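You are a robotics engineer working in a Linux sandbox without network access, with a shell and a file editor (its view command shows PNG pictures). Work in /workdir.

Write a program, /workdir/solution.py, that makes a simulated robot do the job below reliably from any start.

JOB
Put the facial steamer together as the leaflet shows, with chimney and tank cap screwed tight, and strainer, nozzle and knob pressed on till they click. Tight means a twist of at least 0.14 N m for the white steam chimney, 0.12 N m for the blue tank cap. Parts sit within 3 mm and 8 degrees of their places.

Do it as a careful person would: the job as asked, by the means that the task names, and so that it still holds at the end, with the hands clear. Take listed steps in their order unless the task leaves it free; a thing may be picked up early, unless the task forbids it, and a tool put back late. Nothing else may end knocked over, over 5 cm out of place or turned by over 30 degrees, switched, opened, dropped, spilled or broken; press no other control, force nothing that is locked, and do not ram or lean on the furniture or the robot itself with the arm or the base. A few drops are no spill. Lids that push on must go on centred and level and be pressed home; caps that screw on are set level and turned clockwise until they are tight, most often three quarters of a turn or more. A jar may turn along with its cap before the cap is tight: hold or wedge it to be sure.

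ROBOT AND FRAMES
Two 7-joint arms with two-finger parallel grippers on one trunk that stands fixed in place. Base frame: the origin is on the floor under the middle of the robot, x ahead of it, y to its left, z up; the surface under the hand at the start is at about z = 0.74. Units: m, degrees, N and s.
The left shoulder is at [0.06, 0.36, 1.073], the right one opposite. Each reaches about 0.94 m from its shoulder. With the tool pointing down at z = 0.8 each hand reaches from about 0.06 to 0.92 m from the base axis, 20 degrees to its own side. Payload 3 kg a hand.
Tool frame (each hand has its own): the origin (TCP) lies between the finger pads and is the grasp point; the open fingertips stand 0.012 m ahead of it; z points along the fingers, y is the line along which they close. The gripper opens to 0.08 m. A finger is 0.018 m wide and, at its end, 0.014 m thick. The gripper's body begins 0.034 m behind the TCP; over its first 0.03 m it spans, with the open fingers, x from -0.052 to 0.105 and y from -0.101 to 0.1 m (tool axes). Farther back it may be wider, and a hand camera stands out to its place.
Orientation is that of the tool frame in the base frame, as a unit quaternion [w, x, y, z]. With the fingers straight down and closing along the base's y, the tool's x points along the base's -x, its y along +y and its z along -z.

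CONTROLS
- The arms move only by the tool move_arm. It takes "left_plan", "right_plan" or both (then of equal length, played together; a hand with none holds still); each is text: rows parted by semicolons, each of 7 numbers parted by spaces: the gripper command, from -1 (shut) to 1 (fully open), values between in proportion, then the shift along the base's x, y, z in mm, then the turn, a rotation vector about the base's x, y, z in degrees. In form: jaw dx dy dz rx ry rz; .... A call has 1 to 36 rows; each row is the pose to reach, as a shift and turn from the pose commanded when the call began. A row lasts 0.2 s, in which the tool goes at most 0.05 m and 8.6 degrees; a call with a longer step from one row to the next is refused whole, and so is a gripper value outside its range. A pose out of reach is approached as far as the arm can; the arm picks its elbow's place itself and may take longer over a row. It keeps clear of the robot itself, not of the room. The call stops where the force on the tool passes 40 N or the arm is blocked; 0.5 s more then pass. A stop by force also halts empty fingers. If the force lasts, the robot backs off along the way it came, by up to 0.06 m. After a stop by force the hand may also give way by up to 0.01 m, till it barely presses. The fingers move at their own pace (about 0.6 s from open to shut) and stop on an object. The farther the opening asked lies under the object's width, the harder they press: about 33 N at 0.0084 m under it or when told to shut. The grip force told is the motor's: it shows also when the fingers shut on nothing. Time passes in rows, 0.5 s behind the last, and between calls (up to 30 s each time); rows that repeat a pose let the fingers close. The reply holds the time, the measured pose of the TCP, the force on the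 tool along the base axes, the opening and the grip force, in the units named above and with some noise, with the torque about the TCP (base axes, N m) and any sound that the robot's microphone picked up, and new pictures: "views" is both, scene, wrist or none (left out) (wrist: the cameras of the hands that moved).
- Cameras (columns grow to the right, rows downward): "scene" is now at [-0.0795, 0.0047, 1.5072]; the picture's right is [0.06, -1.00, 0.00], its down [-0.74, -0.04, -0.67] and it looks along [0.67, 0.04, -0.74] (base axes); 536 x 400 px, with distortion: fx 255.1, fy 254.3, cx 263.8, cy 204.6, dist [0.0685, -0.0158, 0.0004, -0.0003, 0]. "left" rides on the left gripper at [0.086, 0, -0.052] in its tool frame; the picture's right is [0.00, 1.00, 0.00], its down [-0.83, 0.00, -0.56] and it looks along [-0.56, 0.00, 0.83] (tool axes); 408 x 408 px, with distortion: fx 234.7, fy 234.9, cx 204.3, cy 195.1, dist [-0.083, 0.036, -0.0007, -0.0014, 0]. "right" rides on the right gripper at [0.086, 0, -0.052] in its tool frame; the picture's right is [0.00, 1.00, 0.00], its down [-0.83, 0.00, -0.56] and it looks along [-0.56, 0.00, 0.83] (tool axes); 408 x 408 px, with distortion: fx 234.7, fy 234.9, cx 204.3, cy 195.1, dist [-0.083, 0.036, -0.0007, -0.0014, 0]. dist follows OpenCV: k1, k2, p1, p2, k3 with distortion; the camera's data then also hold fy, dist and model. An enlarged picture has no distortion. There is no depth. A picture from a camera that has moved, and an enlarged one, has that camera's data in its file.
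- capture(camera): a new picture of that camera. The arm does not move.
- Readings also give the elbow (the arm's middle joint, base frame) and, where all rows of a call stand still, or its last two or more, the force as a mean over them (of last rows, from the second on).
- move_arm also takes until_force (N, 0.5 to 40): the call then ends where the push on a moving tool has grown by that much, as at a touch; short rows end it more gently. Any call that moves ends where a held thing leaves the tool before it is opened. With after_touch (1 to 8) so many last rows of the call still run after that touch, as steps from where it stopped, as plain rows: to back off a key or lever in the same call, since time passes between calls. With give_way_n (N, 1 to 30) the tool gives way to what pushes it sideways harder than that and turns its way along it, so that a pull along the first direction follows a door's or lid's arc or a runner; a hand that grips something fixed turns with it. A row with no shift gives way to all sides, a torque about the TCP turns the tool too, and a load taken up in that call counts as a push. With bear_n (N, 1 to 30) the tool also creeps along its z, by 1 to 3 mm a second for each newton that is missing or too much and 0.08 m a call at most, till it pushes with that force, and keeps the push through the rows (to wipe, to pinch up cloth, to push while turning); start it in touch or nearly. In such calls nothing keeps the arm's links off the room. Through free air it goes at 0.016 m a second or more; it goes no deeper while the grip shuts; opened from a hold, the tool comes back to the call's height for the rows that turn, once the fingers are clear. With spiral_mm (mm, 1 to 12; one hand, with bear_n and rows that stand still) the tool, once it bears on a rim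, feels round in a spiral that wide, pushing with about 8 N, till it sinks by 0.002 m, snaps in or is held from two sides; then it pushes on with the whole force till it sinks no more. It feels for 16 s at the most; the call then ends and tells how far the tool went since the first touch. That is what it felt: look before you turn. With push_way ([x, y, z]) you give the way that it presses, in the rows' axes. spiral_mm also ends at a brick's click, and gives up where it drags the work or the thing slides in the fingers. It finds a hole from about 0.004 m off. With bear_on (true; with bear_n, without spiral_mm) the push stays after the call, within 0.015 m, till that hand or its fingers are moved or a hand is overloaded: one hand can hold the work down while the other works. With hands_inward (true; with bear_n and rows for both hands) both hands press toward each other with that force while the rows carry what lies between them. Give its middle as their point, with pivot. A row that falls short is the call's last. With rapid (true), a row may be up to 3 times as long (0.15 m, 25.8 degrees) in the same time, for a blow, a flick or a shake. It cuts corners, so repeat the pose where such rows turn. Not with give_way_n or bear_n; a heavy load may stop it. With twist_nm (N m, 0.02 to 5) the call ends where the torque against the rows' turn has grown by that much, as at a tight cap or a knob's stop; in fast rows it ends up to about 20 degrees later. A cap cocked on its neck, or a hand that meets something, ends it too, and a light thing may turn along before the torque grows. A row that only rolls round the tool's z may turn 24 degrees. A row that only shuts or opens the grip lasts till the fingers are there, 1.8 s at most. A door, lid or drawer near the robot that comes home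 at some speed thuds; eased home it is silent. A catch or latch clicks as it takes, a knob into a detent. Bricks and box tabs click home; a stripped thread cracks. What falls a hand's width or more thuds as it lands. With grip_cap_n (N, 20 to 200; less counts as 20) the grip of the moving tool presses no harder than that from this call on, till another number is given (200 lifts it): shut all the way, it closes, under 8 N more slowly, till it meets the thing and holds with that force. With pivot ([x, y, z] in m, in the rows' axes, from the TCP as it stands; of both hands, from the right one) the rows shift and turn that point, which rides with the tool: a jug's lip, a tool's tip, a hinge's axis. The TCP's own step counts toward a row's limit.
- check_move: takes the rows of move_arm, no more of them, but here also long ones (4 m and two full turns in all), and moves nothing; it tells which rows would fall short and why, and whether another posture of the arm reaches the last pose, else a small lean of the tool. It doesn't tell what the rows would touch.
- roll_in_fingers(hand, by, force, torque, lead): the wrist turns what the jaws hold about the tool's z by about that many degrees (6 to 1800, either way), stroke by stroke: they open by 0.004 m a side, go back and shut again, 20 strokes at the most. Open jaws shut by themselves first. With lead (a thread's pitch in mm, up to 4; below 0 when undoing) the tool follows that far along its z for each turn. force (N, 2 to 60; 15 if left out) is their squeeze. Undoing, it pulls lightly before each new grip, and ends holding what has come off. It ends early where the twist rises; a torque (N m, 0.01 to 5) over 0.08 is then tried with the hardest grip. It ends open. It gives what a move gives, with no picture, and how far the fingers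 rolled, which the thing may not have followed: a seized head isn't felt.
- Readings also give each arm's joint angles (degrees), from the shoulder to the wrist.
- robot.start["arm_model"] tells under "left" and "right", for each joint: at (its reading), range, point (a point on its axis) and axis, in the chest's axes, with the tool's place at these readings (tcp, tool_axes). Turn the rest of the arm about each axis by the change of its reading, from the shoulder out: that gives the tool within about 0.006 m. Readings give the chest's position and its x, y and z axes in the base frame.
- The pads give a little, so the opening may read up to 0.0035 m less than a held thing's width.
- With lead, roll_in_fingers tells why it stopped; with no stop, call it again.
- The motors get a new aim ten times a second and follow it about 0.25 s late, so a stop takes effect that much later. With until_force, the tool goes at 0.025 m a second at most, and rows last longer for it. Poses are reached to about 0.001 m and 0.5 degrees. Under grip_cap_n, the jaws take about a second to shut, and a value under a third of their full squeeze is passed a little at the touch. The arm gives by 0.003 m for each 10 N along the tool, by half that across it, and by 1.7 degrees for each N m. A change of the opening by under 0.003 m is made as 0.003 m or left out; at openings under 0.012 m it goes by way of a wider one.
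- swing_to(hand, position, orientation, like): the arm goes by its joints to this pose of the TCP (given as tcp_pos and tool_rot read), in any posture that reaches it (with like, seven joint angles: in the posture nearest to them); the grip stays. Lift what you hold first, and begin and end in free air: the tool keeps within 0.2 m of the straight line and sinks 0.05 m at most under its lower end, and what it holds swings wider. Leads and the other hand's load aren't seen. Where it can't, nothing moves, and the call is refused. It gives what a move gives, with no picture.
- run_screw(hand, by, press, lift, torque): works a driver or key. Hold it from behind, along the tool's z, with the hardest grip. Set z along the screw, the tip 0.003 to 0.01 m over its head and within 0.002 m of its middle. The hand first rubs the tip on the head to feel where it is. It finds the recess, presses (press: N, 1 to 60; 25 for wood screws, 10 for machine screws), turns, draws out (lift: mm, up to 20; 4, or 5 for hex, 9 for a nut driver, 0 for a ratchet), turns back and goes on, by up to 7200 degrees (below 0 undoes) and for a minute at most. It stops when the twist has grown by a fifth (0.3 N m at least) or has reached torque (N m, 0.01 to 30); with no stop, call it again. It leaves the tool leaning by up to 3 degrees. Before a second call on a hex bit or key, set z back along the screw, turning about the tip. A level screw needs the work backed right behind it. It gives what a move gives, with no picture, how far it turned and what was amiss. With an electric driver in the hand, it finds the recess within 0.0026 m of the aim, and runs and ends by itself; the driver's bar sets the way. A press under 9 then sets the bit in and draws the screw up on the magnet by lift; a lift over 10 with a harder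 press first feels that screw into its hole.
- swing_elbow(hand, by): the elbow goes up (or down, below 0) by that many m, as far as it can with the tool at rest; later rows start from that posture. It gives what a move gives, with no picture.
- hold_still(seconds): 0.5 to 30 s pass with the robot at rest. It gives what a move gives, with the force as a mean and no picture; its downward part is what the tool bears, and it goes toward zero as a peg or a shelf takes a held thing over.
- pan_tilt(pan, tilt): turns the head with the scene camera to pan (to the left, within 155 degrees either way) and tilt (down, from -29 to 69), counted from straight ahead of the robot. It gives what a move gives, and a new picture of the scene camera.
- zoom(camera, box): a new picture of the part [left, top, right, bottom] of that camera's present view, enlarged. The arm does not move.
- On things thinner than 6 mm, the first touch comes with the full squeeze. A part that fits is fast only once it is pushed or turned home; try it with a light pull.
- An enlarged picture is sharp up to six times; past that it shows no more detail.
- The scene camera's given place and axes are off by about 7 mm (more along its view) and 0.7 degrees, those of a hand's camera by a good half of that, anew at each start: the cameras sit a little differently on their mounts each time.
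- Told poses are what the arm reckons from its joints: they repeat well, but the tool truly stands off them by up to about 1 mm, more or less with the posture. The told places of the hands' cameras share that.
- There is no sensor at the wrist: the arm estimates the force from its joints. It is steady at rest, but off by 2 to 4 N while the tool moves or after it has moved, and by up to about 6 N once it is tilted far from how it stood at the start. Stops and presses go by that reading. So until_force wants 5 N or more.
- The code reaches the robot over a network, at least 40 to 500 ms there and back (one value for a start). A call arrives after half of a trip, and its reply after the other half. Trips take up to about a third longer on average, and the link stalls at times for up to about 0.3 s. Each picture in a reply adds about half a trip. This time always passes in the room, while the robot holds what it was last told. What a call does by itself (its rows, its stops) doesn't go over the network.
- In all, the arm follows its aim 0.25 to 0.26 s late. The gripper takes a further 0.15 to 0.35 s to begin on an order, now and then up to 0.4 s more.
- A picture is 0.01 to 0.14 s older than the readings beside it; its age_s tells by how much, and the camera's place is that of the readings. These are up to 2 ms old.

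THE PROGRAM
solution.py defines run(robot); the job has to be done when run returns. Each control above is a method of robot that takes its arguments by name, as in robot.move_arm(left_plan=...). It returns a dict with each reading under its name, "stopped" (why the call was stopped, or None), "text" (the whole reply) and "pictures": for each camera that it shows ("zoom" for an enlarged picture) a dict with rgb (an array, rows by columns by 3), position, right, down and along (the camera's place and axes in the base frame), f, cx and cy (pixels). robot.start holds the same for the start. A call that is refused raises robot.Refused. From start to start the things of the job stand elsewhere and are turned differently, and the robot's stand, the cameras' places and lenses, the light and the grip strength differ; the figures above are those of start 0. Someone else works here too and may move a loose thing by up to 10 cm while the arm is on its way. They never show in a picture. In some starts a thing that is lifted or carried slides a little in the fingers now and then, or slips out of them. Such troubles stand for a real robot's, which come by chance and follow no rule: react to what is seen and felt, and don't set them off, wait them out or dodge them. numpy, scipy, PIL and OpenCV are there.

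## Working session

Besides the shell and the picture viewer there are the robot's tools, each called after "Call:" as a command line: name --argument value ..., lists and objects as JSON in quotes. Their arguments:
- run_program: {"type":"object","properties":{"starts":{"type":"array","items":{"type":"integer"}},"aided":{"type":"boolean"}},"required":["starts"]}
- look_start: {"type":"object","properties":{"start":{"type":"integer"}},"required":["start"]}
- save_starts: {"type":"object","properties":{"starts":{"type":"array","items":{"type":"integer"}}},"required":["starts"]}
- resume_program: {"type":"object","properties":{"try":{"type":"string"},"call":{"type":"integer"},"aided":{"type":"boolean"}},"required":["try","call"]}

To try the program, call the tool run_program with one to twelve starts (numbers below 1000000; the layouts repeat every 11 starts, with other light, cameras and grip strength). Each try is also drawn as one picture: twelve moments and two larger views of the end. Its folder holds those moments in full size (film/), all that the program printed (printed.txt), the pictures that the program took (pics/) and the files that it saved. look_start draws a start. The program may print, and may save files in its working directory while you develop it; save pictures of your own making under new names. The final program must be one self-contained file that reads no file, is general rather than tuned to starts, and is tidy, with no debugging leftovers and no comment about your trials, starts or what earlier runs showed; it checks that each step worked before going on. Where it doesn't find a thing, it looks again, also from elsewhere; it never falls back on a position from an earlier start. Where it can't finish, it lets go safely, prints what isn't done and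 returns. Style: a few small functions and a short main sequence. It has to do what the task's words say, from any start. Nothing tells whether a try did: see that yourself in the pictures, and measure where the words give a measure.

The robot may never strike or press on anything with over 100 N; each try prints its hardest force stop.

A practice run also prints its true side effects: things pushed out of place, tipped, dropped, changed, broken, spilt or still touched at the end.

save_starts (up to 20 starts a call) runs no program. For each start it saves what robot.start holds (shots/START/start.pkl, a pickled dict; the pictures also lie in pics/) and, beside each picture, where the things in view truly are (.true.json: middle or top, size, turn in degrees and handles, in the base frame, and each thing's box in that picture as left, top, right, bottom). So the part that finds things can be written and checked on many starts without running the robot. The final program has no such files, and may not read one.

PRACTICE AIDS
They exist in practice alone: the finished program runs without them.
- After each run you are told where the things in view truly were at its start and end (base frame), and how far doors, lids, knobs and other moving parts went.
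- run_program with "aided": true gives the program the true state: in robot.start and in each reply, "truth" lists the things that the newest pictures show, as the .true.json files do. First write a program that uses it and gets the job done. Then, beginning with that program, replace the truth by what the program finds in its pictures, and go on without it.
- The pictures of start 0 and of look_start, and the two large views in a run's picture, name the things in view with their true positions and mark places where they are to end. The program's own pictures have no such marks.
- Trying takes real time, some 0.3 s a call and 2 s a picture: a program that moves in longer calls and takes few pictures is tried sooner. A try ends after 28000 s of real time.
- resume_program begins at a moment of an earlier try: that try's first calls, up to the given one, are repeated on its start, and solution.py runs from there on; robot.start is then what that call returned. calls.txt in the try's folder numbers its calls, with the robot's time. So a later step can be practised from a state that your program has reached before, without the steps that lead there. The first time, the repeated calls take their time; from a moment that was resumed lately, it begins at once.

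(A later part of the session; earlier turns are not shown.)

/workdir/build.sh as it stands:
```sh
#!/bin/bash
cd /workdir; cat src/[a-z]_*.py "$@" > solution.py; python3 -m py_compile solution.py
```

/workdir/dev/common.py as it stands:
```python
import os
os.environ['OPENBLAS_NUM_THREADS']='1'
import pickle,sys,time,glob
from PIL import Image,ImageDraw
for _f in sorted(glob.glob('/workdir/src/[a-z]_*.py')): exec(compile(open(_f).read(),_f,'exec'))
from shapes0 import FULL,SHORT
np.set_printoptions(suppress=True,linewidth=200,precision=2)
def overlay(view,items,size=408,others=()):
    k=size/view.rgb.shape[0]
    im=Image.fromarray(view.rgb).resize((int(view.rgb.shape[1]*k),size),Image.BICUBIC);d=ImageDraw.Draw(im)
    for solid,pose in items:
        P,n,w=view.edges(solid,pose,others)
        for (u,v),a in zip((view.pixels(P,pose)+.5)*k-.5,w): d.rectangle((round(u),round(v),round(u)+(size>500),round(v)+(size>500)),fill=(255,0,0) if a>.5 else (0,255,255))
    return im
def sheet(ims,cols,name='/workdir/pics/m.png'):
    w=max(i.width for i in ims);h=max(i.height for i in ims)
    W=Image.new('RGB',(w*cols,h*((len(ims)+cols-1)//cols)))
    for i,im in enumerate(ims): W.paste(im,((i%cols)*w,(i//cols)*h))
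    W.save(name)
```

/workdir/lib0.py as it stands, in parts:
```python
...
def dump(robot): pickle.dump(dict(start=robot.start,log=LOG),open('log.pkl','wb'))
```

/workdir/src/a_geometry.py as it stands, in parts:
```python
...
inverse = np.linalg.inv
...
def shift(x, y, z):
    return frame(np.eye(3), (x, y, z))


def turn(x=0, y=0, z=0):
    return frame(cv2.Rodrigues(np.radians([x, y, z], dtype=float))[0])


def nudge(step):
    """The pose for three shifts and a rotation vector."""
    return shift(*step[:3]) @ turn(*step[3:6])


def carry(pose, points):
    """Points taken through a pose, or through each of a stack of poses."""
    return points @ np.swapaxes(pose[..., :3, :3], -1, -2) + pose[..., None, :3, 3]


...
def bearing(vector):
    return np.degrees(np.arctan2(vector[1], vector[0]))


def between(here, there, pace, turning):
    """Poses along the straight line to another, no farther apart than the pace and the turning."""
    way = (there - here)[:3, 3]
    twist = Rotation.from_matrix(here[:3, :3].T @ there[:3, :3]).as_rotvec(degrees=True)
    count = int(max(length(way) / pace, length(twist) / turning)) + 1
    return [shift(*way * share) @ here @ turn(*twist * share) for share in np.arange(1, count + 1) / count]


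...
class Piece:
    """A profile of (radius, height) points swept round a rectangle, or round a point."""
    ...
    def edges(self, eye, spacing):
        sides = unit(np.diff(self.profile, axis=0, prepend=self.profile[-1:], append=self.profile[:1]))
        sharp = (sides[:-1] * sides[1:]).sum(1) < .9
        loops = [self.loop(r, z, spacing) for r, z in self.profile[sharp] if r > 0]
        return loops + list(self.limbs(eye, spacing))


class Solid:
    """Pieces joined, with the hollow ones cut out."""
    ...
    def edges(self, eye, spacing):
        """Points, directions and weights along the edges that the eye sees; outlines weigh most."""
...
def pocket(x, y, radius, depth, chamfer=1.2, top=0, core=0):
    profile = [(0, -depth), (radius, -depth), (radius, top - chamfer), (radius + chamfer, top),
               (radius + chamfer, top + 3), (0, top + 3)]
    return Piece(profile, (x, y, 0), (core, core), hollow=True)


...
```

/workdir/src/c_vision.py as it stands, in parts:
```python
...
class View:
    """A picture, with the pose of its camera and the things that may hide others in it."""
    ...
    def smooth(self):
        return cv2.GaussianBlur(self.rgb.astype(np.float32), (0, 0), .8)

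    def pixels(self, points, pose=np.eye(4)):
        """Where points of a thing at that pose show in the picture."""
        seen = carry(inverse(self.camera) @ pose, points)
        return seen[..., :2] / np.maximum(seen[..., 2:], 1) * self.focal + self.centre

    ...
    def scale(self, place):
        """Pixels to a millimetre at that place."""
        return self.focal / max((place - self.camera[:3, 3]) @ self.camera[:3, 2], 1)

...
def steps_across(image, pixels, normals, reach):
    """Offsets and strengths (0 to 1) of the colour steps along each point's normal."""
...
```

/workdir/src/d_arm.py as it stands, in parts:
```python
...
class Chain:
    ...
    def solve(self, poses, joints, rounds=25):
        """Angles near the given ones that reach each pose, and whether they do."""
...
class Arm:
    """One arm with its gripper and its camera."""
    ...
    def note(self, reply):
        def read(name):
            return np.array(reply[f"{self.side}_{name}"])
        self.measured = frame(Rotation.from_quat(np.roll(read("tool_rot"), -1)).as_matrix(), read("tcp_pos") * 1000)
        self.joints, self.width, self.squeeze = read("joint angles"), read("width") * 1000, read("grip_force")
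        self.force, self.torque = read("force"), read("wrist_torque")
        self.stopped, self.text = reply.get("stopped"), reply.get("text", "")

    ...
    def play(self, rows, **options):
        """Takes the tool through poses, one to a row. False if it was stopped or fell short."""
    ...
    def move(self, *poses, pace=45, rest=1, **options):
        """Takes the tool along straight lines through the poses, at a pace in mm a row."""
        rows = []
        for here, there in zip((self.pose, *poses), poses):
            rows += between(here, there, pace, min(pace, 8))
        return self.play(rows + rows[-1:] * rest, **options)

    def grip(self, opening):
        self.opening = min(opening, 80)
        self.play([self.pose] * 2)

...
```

View /workdir/pics/m0.png

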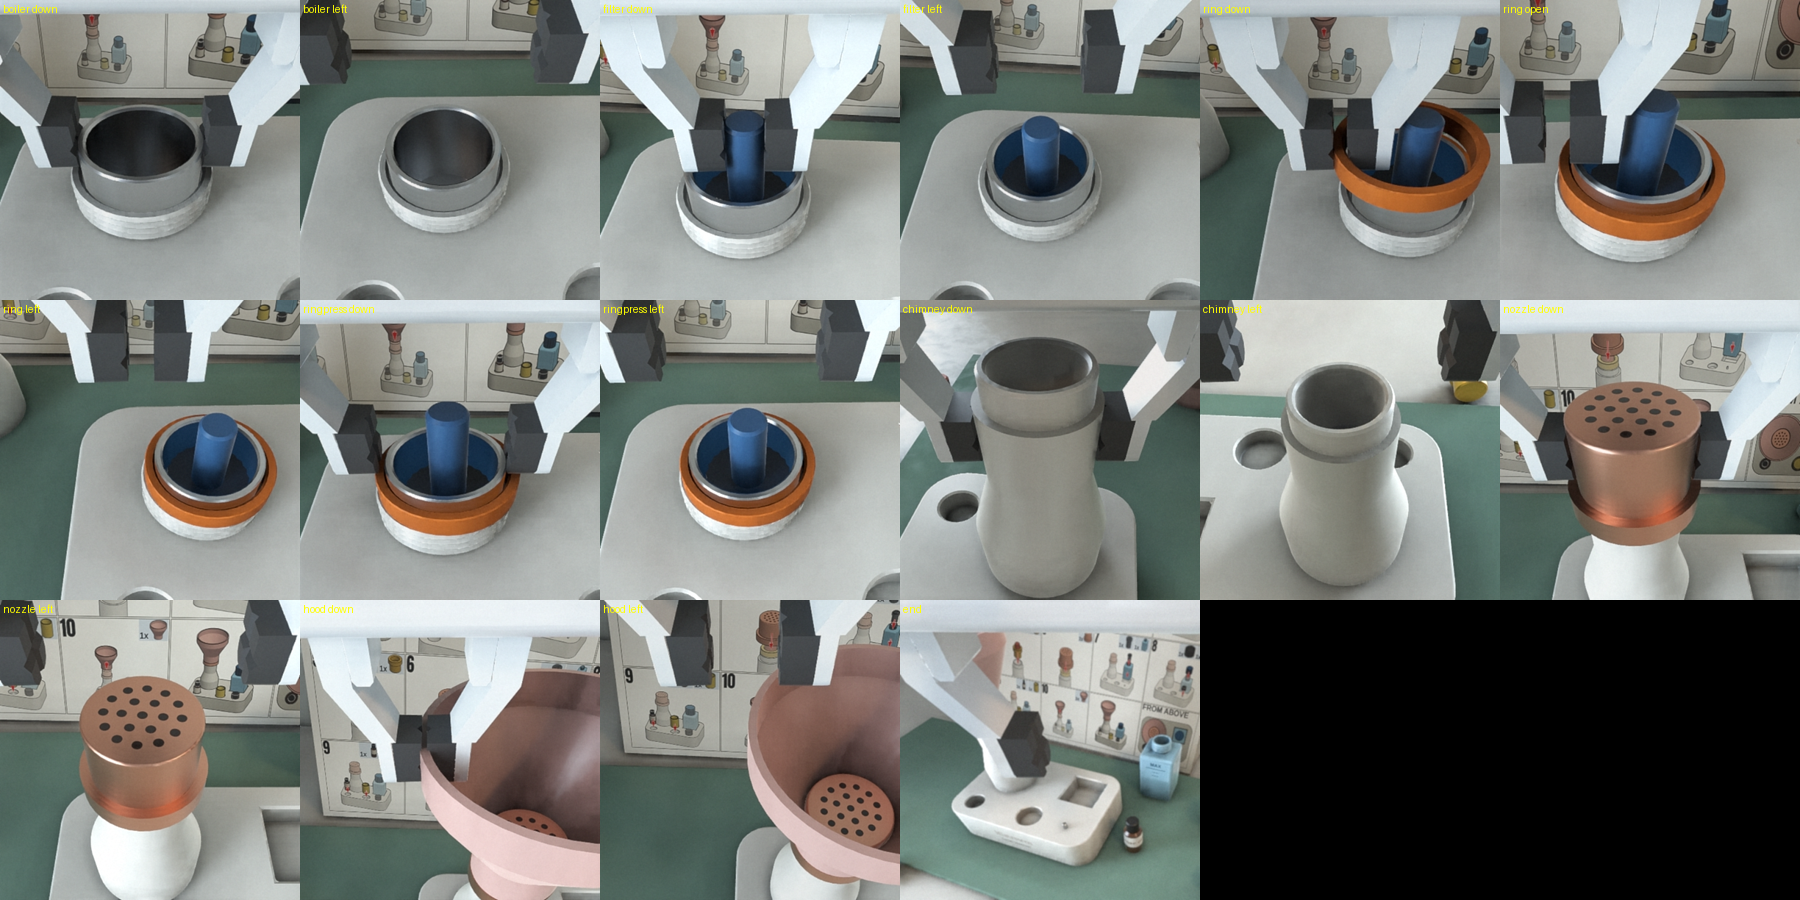

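View /workdir/pics/m.png

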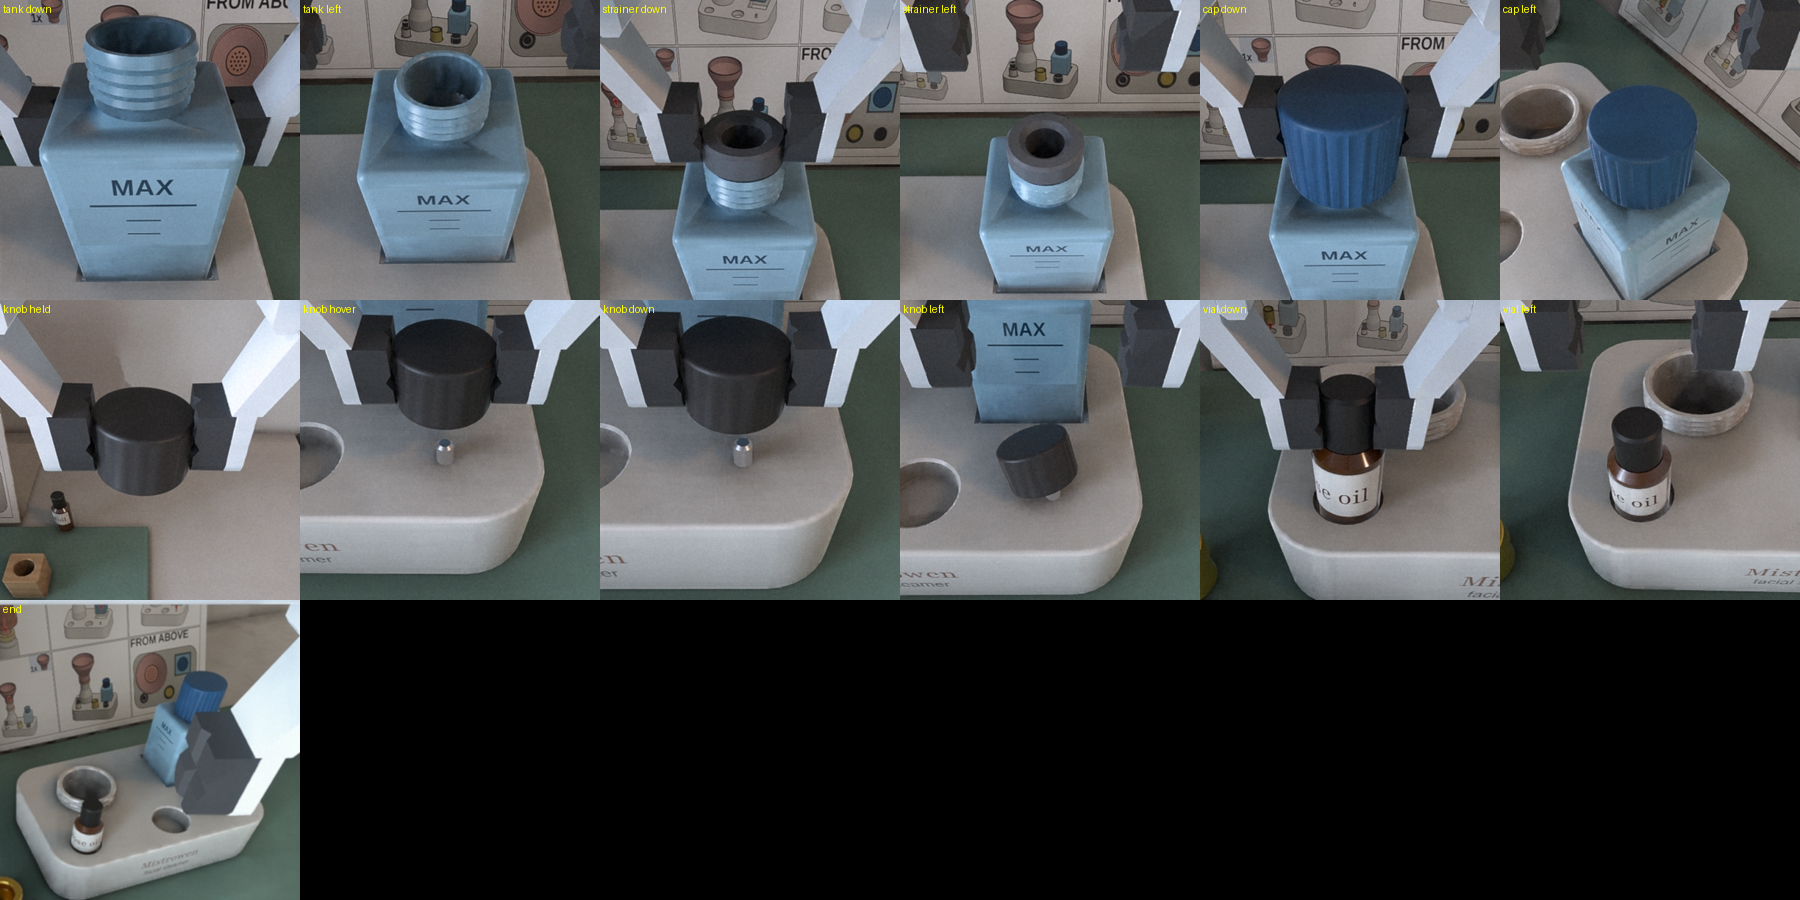

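```bash
cd /workdir
awk '$4!="zoom" && NR>84 && NR<108' runs/008_start0/calls.txt | cut -c1-150; echo; awk 'NR>18 && NR<58' runs/008_start4/calls.txt | cut -c1-100 | paste - - -
```

```text
86 149.4 s move_arm
87 156.5 s move_arm
89 161.8 s move_arm
90 163.5 s hold_still
91 183.3 s roll_in_fingers
92 184.9 s move_arm
93 186.6 s move_arm
95 188.3 s move_arm
96 194.5 s move_arm
97 194.7 s capture
98 195.8 s move_arm
99 197.2 s move_arm
100 199.2 s move_arm
101 201.2 s move_arm
102 202.8 s move_arm
103 204.7 s move_arm
105 207.5 s move_arm
107 210.3 s move_arm

19 30.3 s zoom	20 31.7 s move_arm	21 33.5 s move_arm
22 33.5 s zoom	23 35.2 s move_arm	24 38.6 s move_arm
25 38.7 s capture	26 40.1 s move_arm	27 41.5 s move_arm
28 43.5 s move_arm	29 44.9 s move_arm	30 46.5 s move_arm
31 48.2 s move_arm	32 48.3 s zoom	33 51.8 s move_arm
34 51.8 s zoom	35 54.7 s move_arm	36 54.8 s zoom
37 56.6 s move_arm	38 58.8 s move_arm	39 60.4 s move_arm
40 60.5 s zoom	41 61.9 s move_arm	42 64.9 s move_arm
43 65.0 s capture	44 66.2 s move_arm	45 67.6 s move_arm
46 69.5 s move_arm	47 71.0 s move_arm	48 72.5 s move_arm
49 74.5 s move_arm	50 74.6 s zoom	51 77.7 s move_arm
52 77.8 s zoom	53 80.7 s move_arm	54 80.8 s zoom
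55 131.5 s roll_in_fingers	56 132.5 s move_arm	57 134.1 s move_arm
```

```bash
cd /workdir; cat > dev/exp2.py <<'E'

import sys
def run(robot):
    sys.stdout=open('out.txt','w');np.set_printoptions(suppress=True)
    print(list(robot.start))
    A=Arm.__new__(Arm);A.robot=robot
    A.side='left' if robot.start['left_width']<.06 else 'right'
    A.note(robot.start);A.pose=A.measured;A.opening=0
    w=A.width+12;tot=0;done=False
    name='white steam chimney' if A.side=='left' else 'blue tank cap'
    def truth():
        T={t['name']:t for t in robot.capture(camera='scene')['truth']}
        print('   truth',[(n[-7:],T[n]['centre'],T[n]['yaw']) for n in (name,'steamer base','blue water tank') if n in T])
    truth()
    for k in range(5):
        for i in range(12):
            A.play([shift(0,0,-.125*j/3)@A.pose@turn(z=5*j) for j in (1,2,3,3,3,3)]);tot+=15
            print(tot,'yaw %.1f z %.1f'%(bearing(-A.measured[:,0]),A.measured[2,3]),'F',A.force,'T',A.torque,[l for l in A.text.split('\n') if 'heard' in l or 'stop' in l]);sys.stdout.flush()
            if abs(A.torque[2])>.3: truth()
            if abs(A.torque[2])>.9 or 'crack' in A.text: done=True;break
        truth()
        if done or tot>=720: break
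        A.grip(w);A.play(between(A.pose,A.pose@turn(z=-90),50,22)+between(A.pose@turn(z=-90),A.pose@turn(z=-180),50,22));A.grip(0)
    A.grip(w);A.move(shift(0,0,60)@A.pose);truth()
E
./build.sh dev/exp2.py
```

```text
(no output)
```

Call:
resume_program --try "008_start0" --call 87 --aided true

```text
start 0: the program ran to its end; ended at 268 s after 68 calls; force stops 0; side effects: none; picture: runs/009_start0/film.png
truly, at the start (base frame, m): steel boiler cup middle [0.403, 0.334, 0.764], turned 167.0 degrees; blue scale filter middle [0.52, 0.454, 0.771], turned -17.0 degrees; orange seal ring middle [0.519, 0.029, 0.752], turned -22.0 degrees; gold aroma basket middle [0.471, 0.16, 0.756], turned -103.0 degrees; red aroma stone middle [0.506, 0.262, 0.765], turned 18.0 degrees; flared face hood middle [0.784, 0.331, 0.789], turned -170.0 degrees; blue water tank middle [0.751, -0.131, 0.792], turned 0.0 degrees; yellow measuring cup middle [0.635, -0.396, 0.764], turned 11.0 degrees; rose oil vial middle [0.624, -0.135, 0.776], turned -61.0 degrees; white steam chimney middle [0.747, 0.2, 0.795], turned -90.0 degrees; pink steam nozzle middle [0.569, 0.272, 0.766], turned -157.0 degrees; grey tank strainer middle [0.512, -0.316, 0.761], turned 157.0 degrees; blue tank cap middle [0.595, -0.266, 0.761], turned -115.0 degrees; black steam knob middle [0.485, -0.133, 0.754], turned 170.0 degrees; steamer base middle [0.637, 0.01, 0.776], turned -90.0 degrees; steamer board middle [0.647, 0.01, 0.761], turned -90.0 degrees
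truly, at the end (base frame, m): blue scale filter middle [0.593, 0.065, 0.803], turned -12.0 degrees; orange seal ring middle [0.595, 0.066, 0.809], turned -32.0 degrees; gold aroma basket middle [0.471, 0.16, 0.756], turned -103.0 degrees; red aroma stone middle [0.506, 0.262, 0.765], turned 18.0 degrees; flared face hood middle [0.784, 0.331, 0.789], turned -170.0 degrees; blue water tank middle [0.751, -0.131, 0.792], turned 0.0 degrees; yellow measuring cup middle [0.635, -0.396, 0.764], turned 11.0 degrees; rose oil vial middle [0.624, -0.135, 0.776], turned -61.0 degrees; white steam chimney middle [0.595, 0.067, 0.841], turned 125.0 degrees; pink steam nozzle middle [0.569, 0.272, 0.766], turned -157.0 degrees; grey tank strainer middle [0.512, -0.316, 0.761], turned 157.0 degrees; blue tank cap middle [0.595, -0.266, 0.761], turned -115.0 degrees; black steam knob middle [0.485, -0.133, 0.754], turned 169.0 degrees; steamer base middle [0.575, 0.021, 0.776], turned -95.0 degrees; steamer board middle [0.647, 0.01, 0.761], turned -90.0 degrees; steamer leaflet middle [0.912, 0.038, 0.873], turned -91.0 degrees
```

Call:
resume_program --try "008_start4" --call 53 --aided true

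```text
start 4: the program ran to its end; ended at 184 s after 68 calls; force stops 0; side effects: none; picture: runs/010_start4/film.png
truly, at the start (base frame, m): steel boiler cup middle [0.543, 0.261, 0.772], turned -99.0 degrees; blue scale filter middle [0.556, 0.19, 0.779], turned -50.0 degrees; orange seal ring middle [0.586, 0.416, 0.749], turned 117.0 degrees; gold aroma basket middle [0.632, 0.165, 0.761], turned 115.0 degrees; red aroma stone middle [0.652, 0.311, 0.765], turned -140.0 degrees; flared face hood middle [0.918, 0.327, 0.781], turned -54.0 degrees; blue water tank middle [0.702, -0.162, 0.792], turned 179.0 degrees; yellow measuring cup middle [0.504, 0.02, 0.756], turned 86.0 degrees; rose oil vial middle [0.851, -0.267, 0.776], turned -134.0 degrees; white steam chimney middle [0.748, 0.257, 0.775], turned 123.0 degrees; pink steam nozzle middle [0.686, 0.44, 0.758], turned -109.0 degrees; grey tank strainer middle [0.713, -0.436, 0.757], turned -129.0 degrees; blue tank cap middle [0.451, -0.119, 0.753], turned -148.0 degrees; black steam knob middle [0.635, -0.379, 0.756], turned 63.0 degrees; steamer base middle [0.687, 0.01, 0.776], turned -90.0 degrees; steamer board middle [0.697, 0.01, 0.761], turned -90.0 degrees
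truly, at the end (base frame, m): steel boiler cup middle [0.543, 0.261, 0.772], turned -99.0 degrees; blue scale filter middle [0.556, 0.19, 0.779], turned -50.0 degrees; orange seal ring middle [0.586, 0.417, 0.749], turned 117.0 degrees; gold aroma basket middle [0.632, 0.165, 0.761], turned 115.0 degrees; red aroma stone middle [0.652, 0.311, 0.765], turned -140.0 degrees; flared face hood middle [0.918, 0.327, 0.781], turned -54.0 degrees; blue water tank middle [0.718, -0.029, 0.822], turned 178.0 degrees; yellow measuring cup middle [0.504, 0.02, 0.756], turned 86.0 degrees; rose oil vial middle [0.851, -0.267, 0.776], turned -134.0 degrees; white steam chimney middle [0.749, 0.258, 0.775], turned 103.0 degrees; pink steam nozzle middle [0.686, 0.44, 0.758], turned -109.0 degrees; blue tank cap middle [0.72, -0.022, 0.866], turned 38.0 degrees; black steam knob middle [0.635, -0.379, 0.756], turned 63.0 degrees; steamer base middle [0.692, 0.025, 0.776], turned -92.0 degrees; steamer board middle [0.697, 0.01, 0.761], turned -90.0 degrees; steamer leaflet middle [0.957, 0.01, 0.873], turned -90.0 degrees
```

```bash
cd /workdir; cut -c1-170 runs/009_start0/out.txt | sed 's/\[\]$//; s/  */ /g' | head -30; echo; cut -c1-170 runs/010_start4/out.txt | sed 's/\[\]$//; s/  */ /g'| head -30
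```

```text
['stopped', 'text', 'time_s', 'left_tcp_pos', 'left_tool_rot', 'left_force', 'left_mean force', 'left_wrist_torque', 'left_width', 'left_grip_force', 'left_joint angles',
 truth [('chimney', [0.652, 0.06, 0.845], -50.0), ('er base', [0.636, 0.013, 0.776], -90.0), ('er tank', [0.751, -0.131, 0.792], 0.0)]
15 yaw 84.4 z 874.1 F [-3.2 1.7 0.8] T [ 0.03 0.13 -0.04] 
30 yaw 69.4 z 873.9 F [-2.6 -0.8 0.9] T [ 0.2 0.49 -0.06] 
45 yaw 54.4 z 873.8 F [-2.4 -2.1 0.4] T [ 0.35 0.49 -0.03] 
60 yaw 39.5 z 873.7 F [-1.2 -0.4 0.2] T [0.44 0.46 0. ] 
75 yaw 24.4 z 873.6 F [-1.3 -0.3 -0.4] T [ 0.41 0.5 -0.12] 
90 yaw 9.8 z 873.5 F [-1.3 -2.8 -0.8] T [0.65 0.36 0. ] 
105 yaw -5.4 z 873.4 F [-0.9 -1.3 -0.4] T [ 0.47 0.53 -0.02] 
120 yaw -20.4 z 873.3 F [-1.7 -0.3 -0.9] T [0.46 0.36 0. ] 
135 yaw -35.6 z 873.1 F [-3. -2.5 0.4] T [0.69 0.09 0.1 ] 
150 yaw -50.6 z 872.9 F [-1.6 -0.5 -1.3] T [ 0.52 0.28 -0.07] 
165 yaw -65.5 z 872.8 F [-1.4 -1.3 -0.7] T [0.39 0.23 0.05] 
180 yaw -80.6 z 872.7 F [-1. -0.5 -1. ] T [0.13 0.26 0.05] 
 truth [('chimney', [0.652, 0.059, 0.844], 130.0), ('er base', [0.636, 0.013, 0.776], -90.0), ('er tank', [0.751, -0.131, 0.792], 0.0)]
195 yaw 84.4 z 872.6 F [-2.6 -0.7 -2.6] T [ 0.12 0.18 -0.03] 
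210 yaw 69.5 z 872.5 F [-2.2 -0.9 -1.2] T [0.27 0.2 0.05] 
225 yaw 54.3 z 872.3 F [-2.1 -4.9 0.8] T [0.4 0.17 0.06] 
240 yaw 39.3 z 872.2 F [-2.1 -2.7 -2.1] T [0.13 0.49 0. ] 
255 yaw 24.2 z 872.1 F [-1.2 -2.7 -1.7] T [0.25 0.58 0.05] 
270 yaw 9.5 z 872.1 F [-3.4 -1.3 -1. ] T [0.25 0.18 0.01] 
285 yaw -5.6 z 871.9 F [-2.7 -2.2 -0.1] T [0.7 0.2 0.01] 
300 yaw -20.7 z 871.5 F [-2.4 0.6 -1.5] T [ 0.22 -0.02 0.01] 
315 yaw -35.6 z 871.4 F [-1.9 1.7 -2.4] T [-0.12 -0.17 -0.03] 
330 yaw -50.8 z 871.3 F [-1. 1.8 -1.5] T [0.25 0.06 0.04] 
345 yaw -65.6 z 871.2 F [-0.3 -2.7 0.1] T [0.53 0.12 0. ] 
360 yaw -80.8 z 871.2 F [ 4.9 -0.8 -0.8] T [0.23 0.57 0.07] 
 truth [('chimney', [0.653, 0.059, 0.842], -49.0), ('er base', [0.637, 0.013, 0.777], -91.0), ('er tank', [0.751, -0.131, 0.792], 0.0)]
375 yaw 84.4 z 871.8 F [ 0.4 -2.8 -3.7] T [0.21 0.16 0. ] 
390 yaw 69.4 z 871.7 F [ 1.3 -1.8 -2. ] T [ 0.21 0.29 -0.15] 

['stopped', 'text', 'time_s', 'left_tcp_pos', 'left_tool_rot', 'left_force', 'left_wrist_torque', 'left_width', 'left_grip_force', 'left_joint angles', 'left_elbow', 'rig
 truth [('ank cap', [0.713, -0.047, 0.866], -148.0), ('er base', [0.687, 0.01, 0.776], -90.0), ('er tank', [0.713, -0.047, 0.817], -180.0)]
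15 yaw -14.8 z 874.6 F [-0.7 -0.9 2. ] T [-0.14 -0.12 0.07] 
30 yaw -30.0 z 874.4 F [-0.5 -1.4 0.8] T [-0.03 0.21 -0.05] 
45 yaw -45.2 z 874.3 F [ 1.3 -1.5 0.7] T [ 0.05 0.12 -0.11] 
60 yaw -60.0 z 874.3 F [ 0.2 -0.5 0.3] T [-0.31 0.01 -0.01] 
75 yaw -75.0 z 874.2 F [ 0.2 -2.1 0. ] T [-0.33 0.23 0. ] 
90 yaw -90.1 z 874.2 F [-0.2 -2.9 -0.2] T [ 0.1 -0.03 -0.08] 
105 yaw -105.0 z 874.0 F [ 0. -0.4 1.4] T [-0.17 0.01 -0.05] 
120 yaw -120.4 z 873.9 F [-0.1 0.3 0.9] T [-0.22 -0.03 0.01] 
135 yaw -124.2 z 874.0 F [-1.7 -1.4 1.5] T [-0.23 0.02 -0.01] 
150 yaw -124.2 z 874.0 F [-0.8 -1.6 0.5] T [-0.25 -0.01 -0.01] 
165 yaw -124.2 z 874.0 F [-0.8 -1.4 0.5] T [-0.26 -0.03 -0.01] 
180 yaw -124.2 z 874.0 F [-0.8 -1.3 0.6] T [-0.27 -0.03 -0.03] 
 truth [('er base', [0.687, 0.01, 0.776], -90.0), ('er tank', [0.714, -0.047, 0.818], -180.0)]
195 yaw 40.7 z 873.9 F [-0.6 0.8 0.6] T [-0.18 0.1 -0.06] 
210 yaw 25.8 z 873.7 F [0.4 0.4 1.1] T [-0.22 0.06 -0.15] 
225 yaw 10.9 z 873.7 F [0.2 0. 1.9] T [ 0.06 0.09 -0.13] 
240 yaw -4.1 z 873.5 F [ 0.1 -1. 0.3] T [-0.04 0.11 -0.09] 
255 yaw -19.3 z 873.4 F [-0.4 -1.8 0.4] T [-0.04 0.04 -0.13] 
270 yaw -34.2 z 873.4 F [ 0.3 -1.9 2. ] T [-0.26 0.07 -0.18] 
285 yaw -49.0 z 873.2 F [ 0.1 -2.1 0.8] T [-0.27 -0.03 -0.16] 
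300 yaw -64.3 z 873.2 F [ 1.5 -3.1 0.7] T [-0.19 0.26 -0.06] 
315 yaw -79.2 z 873.1 F [-1.4 -1.3 3. ] T [-0.15 0.19 -0.04] 
330 yaw -94.0 z 873.4 F [-0.2 -1.4 0.3] T [-0.15 0.16 0.04] 
345 yaw -109.1 z 873.1 F [-0.1 -0.8 3.5] T [-0.26 0.08 0.05] 
360 yaw -124.2 z 873.2 F [-2. -1.7 0.9] T [-0.25 0.1 0.05] 
 truth [('er base', [0.687, 0.01, 0.776], -90.0), ('er tank', [0.714, -0.047, 0.818], -180.0)]
375 yaw 41.0 z 872.1 F [-0.3 0.6 1. ] T [-0.04 -0.03 -0.06] 
390 yaw 26.1 z 872.0 F [-0.3 -0.2 1.6] T [ 0.1 -0.01 -0.12] 
```

```bash
cd /workdir; cut -c1-200 runs/009_start0/out.txt | sed 's/\[\]$//; s/  */ /g; s/\[ /[/g' | tail -n +31; echo; cut -c1-200 runs/010_start4/out.txt | sed 's/\[\]$//; s/  */ /g; s/\[ /[/g'| tail -n +31; head -1 runs/009_start0/out.txt
```

```text
405 yaw 54.3 z 871.6 F [-0.3 -3.5 -1.3] T [0.26 0.11 -0.11] 
420 yaw 39.3 z 871.7 F [1. -0.3 -1. ] T [0.26 0.31 -0.02] 
435 yaw 24.3 z 871.5 F [1.2 -0.3 -1.3] T [0.33 0.5 -0.07] 
450 yaw 9.2 z 871.4 F [1.2 0.6 -0.7] T [0.2 0.3 0.09] 
465 yaw -5.5 z 871.3 F [1.2 -1.8 -1.6] T [0.42 0.33 -0.02] 
480 yaw -20.5 z 871.0 F [0.5 0.2 -0.9] T [0.2 0.12 0.04] 
495 yaw -35.7 z 870.8 F [0.3 1.5 -1. ] T [0.2 0.22 -0.02] 
510 yaw -50.6 z 870.7 F [1.1 4.4 -0.7] T [0.02 0.35 0.03] 
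525 yaw -65.6 z 870.6 F [1.8 2.4 -2.5] T [0.14 0.43 0.24] 
540 yaw -80.3 z 870.6 F [3.3 1.2 -2. ] T [0.03 0.19 0.11] 
 truth [('chimney', [0.653, 0.059, 0.841], 131.0), ('er base', [0.637, 0.013, 0.776], -91.0), ('er tank', [0.751, -0.131, 0.792], 0.0)]
555 yaw 85.4 z 870.6 F [6.1 -3.6 -0.7] T [0.1 0.43 0.49] 
 truth [('chimney', [0.653, 0.057, 0.841], 125.0), ('er base', [0.633, 0.012, 0.776], -95.0), ('er tank', [0.751, -0.131, 0.792], 0.0)]
570 yaw 69.9 z 870.8 F [5.6 -5.7 -0.8] T [0.25 0.44 0.21] 
585 yaw 54.9 z 870.5 F [1.9 -6.9 -2.3] T [0.1 0.25 0.33] 
 truth [('chimney', [0.648, 0.05, 0.841], 114.0), ('er base', [0.619, 0.009, 0.776], -106.0), ('er tank', [0.751, -0.131, 0.792], 0.0)]
600 yaw 39.8 z 871.6 F [5.6 -6.9 -1.5] T [0.11 0.23 0.38] 
 truth [('chimney', [0.645, 0.05, 0.842], 111.0), ('er base', [0.616, 0.01, 0.777], -109.0), ('er tank', [0.751, -0.131, 0.792], 0.0)]
615 yaw 24.7 z 871.3 F [9.1 -3.2 -0.8] T [0.25 0.26 0.2 ] 
630 yaw 10.4 z 871.6 F [2.2 -0.7 0. ] T [0.06 0.23 0.01] ['stopped in row 3 (left hand): the held thing left the tool; the commanded pose is now the measured one']
645 yaw -4.7 z 872.5 F [5.3 -4.4 -2.7] T [0.22 0.12 0.08] 
660 yaw -19.4 z 873.4 F [6.9 -5.1 -0.7] T [0.15 0.18 0.08] 
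675 yaw -34.1 z 874.2 F [8.9 -6.9 -1.6] T [0.34 0.34 0.15] 
690 yaw -49.7 z 874.7 F [9.9 -6.2 1.5] T [0.25 0.53 0.11] 
705 yaw -64.2 z 875.0 F [5.7 -7.9 2.7] T [0.26 0.33 0.07] 
720 yaw -79.7 z 874.7 F [7. -5.9 1.2] T [0.23 0.44 0.04] 
 truth [('chimney', [0.619, 0.066, 0.841], 119.0), ('er base', [0.595, 0.023, 0.776], -101.0), ('er tank', [0.751, -0.131, 0.792], 0.0)]
 truth [('chimney', [0.595, 0.067, 0.841], 125.0), ('er base', [0.575, 0.021, 0.776], -95.0), ('er tank', [0.751, -0.131, 0.792], 0.0)]

405 yaw 10.7 z 871.9 F [-1.2 0.3 0.5] T [-0.05 0.03 -0.16] 
420 yaw -4.1 z 871.8 F [0. 0.8 0.8] T [-0.14 0.08 -0.06] 
435 yaw -19.3 z 871.7 F [2.1 -2.4 1.7] T [-0.02 0.2 -0.08] 
450 yaw -34.3 z 871.5 F [1. -2.4 1.8] T [-0.29 0.23 0.05] 
465 yaw -49.4 z 871.4 F [0.5 -1.8 0.7] T [-0.36 0.17 -0.11] 
480 yaw -64.4 z 871.5 F [0.5 -2.2 0.6] T [-0.4 0.18 0.01] 
495 yaw -79.1 z 871.6 F [0.4 -0.7 1.4] T [-0.13 0.11 -0.04] 
510 yaw -94.1 z 871.4 F [1.2 -0.2 1.3] T [-0.23 0.18 0. ] 
525 yaw -109.3 z 871.5 F [-0.9 -1.3 0.3] T [-0.38 0.26 0.05] 
540 yaw -124.3 z 871.3 F [-0.1 -0.4 1.4] T [-0.16 0.13 -0.09] 
 truth [('er base', [0.687, 0.01, 0.776], -90.0), ('er tank', [0.714, -0.047, 0.818], -180.0)]
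555 yaw 40.9 z 871.6 F [0.5 0.7 1.6] T [-0.11 0.03 0.01] 
570 yaw 25.9 z 871.4 F [-0.4 0.4 0.2] T [0.02 -0.07 -0.1 ] 
585 yaw 10.8 z 871.4 F [-0.5 -2.3 0.9] T [-0.12 0.03 0.06] 
600 yaw -3.4 z 871.3 F [0.8 -2. 1.3] T [-0.25 0.15 0.37] 
 truth [('er base', [0.687, 0.011, 0.776], -90.0), ('er tank', [0.713, -0.048, 0.818], 178.0)]
615 yaw -18.4 z 871.3 F [-1.8 -2.2 2.7] T [-0.08 -0.03 0.34] 
 truth [('er base', [0.687, 0.012, 0.776], -92.0), ('er tank', [0.711, -0.047, 0.818], 176.0)]
630 yaw -33.4 z 871.1 F [0. -2.2 1. ] T [-0.24 0.19 0.55] 
 truth [('er base', [0.688, 0.013, 0.776], -94.0), ('er tank', [0.71, -0.046, 0.818], 175.0)]
645 yaw -49.0 z 871.3 F [-3.4 -3.6 3.3] T [-0.26 0.3 0.25] 
660 yaw -64.1 z 872.0 F [-2.9 -3.8 3. ] T [-0.23 0.07 0.19] 
675 yaw -79.0 z 873.2 F [-4.4 -6.3 5.4] T [-0.19 0.44 0. ] 
690 yaw -94.6 z 870.8 F [-0.2 -0.7 1.4] T [-0.14 0.05 -0.02] ['stopped in row 4 (right hand): the held thing left the tool; the commanded pose is now the measured one']
705 yaw -109.3 z 870.8 F [-2. -2.4 2.7] T [-0.12 0.13 -0.01] 
720 yaw -124.5 z 872.1 F [-3.6 -2.6 3.6] T [-0.15 0.03 0.09] 
 truth [('er base', [0.692, 0.025, 0.776], -92.0), ('er tank', [0.718, -0.029, 0.822], 178.0)]
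 truth [('er base', [0.692, 0.025, 0.776], -92.0), ('er tank', [0.718, -0.029, 0.822], 178.0)]
['stopped', 'text', 'time_s', 'left_tcp_pos', 'left_tool_rot', 'left_force', 'left_mean force', 'left_wrist_torque', 'left_width', 'left_grip_force', 'left_joint angles', 'left_elbow', 'right_tcp_pos', 'right_tool_rot', 'right_force', 'right_mean force', 'right_wrist_torque', 'right_width', 'right_grip_force', 'right_joint angles', 'right_elbow', "left joints allow a turn about the tool's z of", 'the left tool went since the first touch', 'chest position', 'chest axes', 'head pan, tilt', 'stopped in row 3 (left hand)', 'truth', 'pictures', 'arm_model']
```

```bash
cd /workdir
cd dev; cat > bundle.py <<'E'
from common import *
def raw(solid,eye,sp): return [np.vstack(a) for a in zip(*(l for p in solid.pieces for l in p.edges(eye,sp)))]
def bundle(build,p0,obs,poses,pose_spread,cams,cam_spread,blurs,sig=1.5,quiet=False):
    """obs: (view, pose key, cam key). poses/cams: dicts of 4x4, updated in place."""
    names=list(p0);p=np.array([p0[n] for n in names],float);pinit=p.copy()
    pk={k:len(p)+6*i for i,k in enumerate(poses)};ck={k:len(p)+6*len(pk)+6*i for i,k in enumerate(cams)}
    N=len(p)+6*len(pk)+6*len(ck);x=np.zeros(N)
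    spread=np.r_[[sig]*len(p),np.concatenate([pose_spread(k) for k in poses]),list(cam_spread)*len(ck)]
    P0=dict(poses);C0=dict(cams);images=[v.smooth() for v,_,_ in obs]
    def place(k,d): return shift(*d[:3])@P0[k]@turn(*d[3:])
    for blur in blurs:
        p=pinit+x[:len(p)];S=build(**dict(zip(names,p)))
        probes=[[build(**dict(zip(names,p+e*s))) for s in(.002,-.002)] for e in np.eye(len(p))];sights=[]
        for (v,k,c),im in zip(obs,images):
            xp,xc=x[pk[k]:pk[k]+6],x[ck[c]:ck[c]+6]
            v.camera=v.told@C0[c]@nudge(xc);pose=place(k,xp)
            eye=carry(inverse(pose),v.camera[:3,3])[0];sc=v.scale(carry(pose,S.middle)[0]);sp=max(6/sc,S.reach/25)
            pts,nrm,w=v.edges(S,pose)
            if len(pts)<6: continue
            R=raw(S,eye,sp)[0];idx=np.argmin(((pts[:,None]-R)**2).sum(-1),1);px=v.pixels(pts,pose);J=[]
            for pr in probes:
                for s,Q in zip((.002,-.002),pr):
                    R2=raw(Q,eye,sp)[0]
                    if R2.shape==R.shape and abs(R2-R).max()<.1: J.append(((v.pixels(R2[idx],pose)-px)*nrm).sum(1)/s);break
                else: J.append(np.zeros(len(pts)))
            for e in np.eye(6): J.append(((v.pixels(pts,place(k,xp+.01*e))-px)*nrm).sum(1)/.01)
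            for e in np.eye(6): J.append(((v.pixels(pts,v.camera@inverse(v.told@C0[c]@nudge(xc+.01*e))@pose)-px)*nrm).sum(1)/.01)
            slack=max(blur*sc,.8)
            sights.append((np.r_[np.arange(len(p)),pk[k]+np.arange(6),ck[c]+np.arange(6)],np.array(J).T,w,slack,*steps_across(im,px,nrm,int(3*slack))))
        step=np.zeros(N)
        for _ in range(4):
            M=np.diag(1/spread**2);b=-M@x;shares=[]
            for ix,J,w,slack,off,st in sights:
                bel=st*np.exp(-.5*((off-(J@step[ix])[:,None])/slack)**2);tr=w/(bel.sum(1)+.25)/slack**2*.3
                M[np.ix_(ix,ix)]+=J.T@(J*(tr*bel.sum(1))[:,None]);b[ix]+=J.T@(tr*(bel*off).sum(1));shares.append(w@bel.max(1)/w.sum())
            step=np.linalg.solve(M,b)
        x+=step
    p=pinit+x[:len(p)]
    for k in poses: poses[k]=place(k,x[pk[k]:pk[k]+6])
    for c in cams: cams[c]=C0[c]@nudge(x[ck[c]:ck[c]+6])
    for v,k,c in obs: v.camera=v.told@cams[c]
    sd=np.sqrt(np.diag(np.linalg.inv(M)))[:len(p)]
    if not quiet: print('share %.2f'%np.mean(shares),' '.join('%s=%.2f(%.1f)'%a for a in zip(names,p,sd)))
    return dict(zip(names,p)),np.array(shares)
E
cat > b1.py <<'E'
from bundle import *
def build(hx,hy,cr,e,wx,wy,nr,nh,wr,wd,sx,sy,sh,sd,px,py,pr,ph,bx,by,br,bd,vx,vy,vr,vd,ch,sc):
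    return Solid(Piece([(0,-45),(cr,-45),(cr,-e),(cr-e,0),(0,0)],core=(hx-cr,hy-cr)),
      Piece([(0,-1),(nr,-1),(nr,nh-.8),(nr-.8,nh),(0,nh)],(wx,wy,0)),
      Piece([(0,-1),(pr,-1),(pr,ph-1),(pr-1,ph),(0,ph)],(px,py,0)),
      pocket(wx,wy,wr,wd,ch,top=nh),pocket(sx,sy,1,sd,sc,core=sh-1),pocket(bx,by,br,bd,ch),pocket(vx,vy,vr,vd,ch))
p=dict(hx=70,hy=104.7,cr=28,e=1,wx=16,wy=47,nr=26.8,nh=12,wr=22.55,wd=25,sx=26,sy=-58,sh=25.5,sd=20,px=-43,py=-68,pr=3,ph=8.6,bx=-41,by=-12,br=16.6,bd=15,vx=-43,vy=73,vr=12.55,vd=14,ch=1.2,sc=1.8)
cal=pickle.load(open('cal.pkl','rb'));obs=[];poses={};cams={}
for s in range(11):
    d=pickle.load(open(f'../runs/006_start{s}/log.pkl','rb'))
    for side in('left','right'):
        cams[s,side]=cal[s][side];poses[s,side]=cal[s]['base'+side].copy();poses[s,side][2,3]=793
        obs+=[(View(l['pic']),(s,side),(s,side)) for l in d['log'] if l['tag']=='base' and l['side']==side]
d=pickle.load(open(f'../runs/007_start5/log.pkl','rb'));F=[View(l['pic']) for l in d['log'] if l['tag']=='feature']
obs+=[(v,(5,'left'),(5,'left')) for v in F]
p,sh=bundle(build,p,obs,poses,lambda k:[3,3,.3,.01,.01,1],cams,[4,4,4,.5,.5,.5],(1.5,1,.7,.5,.4,.3,.3))
print(np.array([c[:3,3] for c in cams.values()]).mean(0),np.mean([P[2,3] for P in poses.values()]))
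pickle.dump((p,poses,cams),open('b1.pkl','wb'))
S=build(**p)
sheet([overlay(v,[(S,poses[5,'left'])],510) for v in [F[0],F[3],F[4],F[6],F[10],obs[61][0]]],3)
E
time python3 b1.py
```

```text
share 0.78 hx=69.85(0.0) hy=104.90(0.0) cr=28.01(0.1) e=-0.05(0.0) wx=15.96(0.0) wy=46.96(0.0) nr=27.18(0.0) nh=12.50(0.0) wr=22.65(0.0) wd=21.96(0.1) sx=25.90(0.0) sy=-57.97(0.0) sh=25.49(0.0) sd=17.16(0.1) px=-42.73(0.1) py=-68.10(0.1) pr=3.06(0.0) ph=9.09(0.1) bx=-40.98(0.0) by=-11.97(0.0) br=16.60(0.0) bd=15.18(0.1) vx=-42.95(0.0) vy=73.03(0.0) vr=12.48(0.0) vd=10.99(0.2) ch=0.02(0.0) sc=0.22(0.0)
[0.22 0.53 0.02] 792.7591376813413
real	3m24.113s
user	3m19.642s
sys	0m0.886s
```

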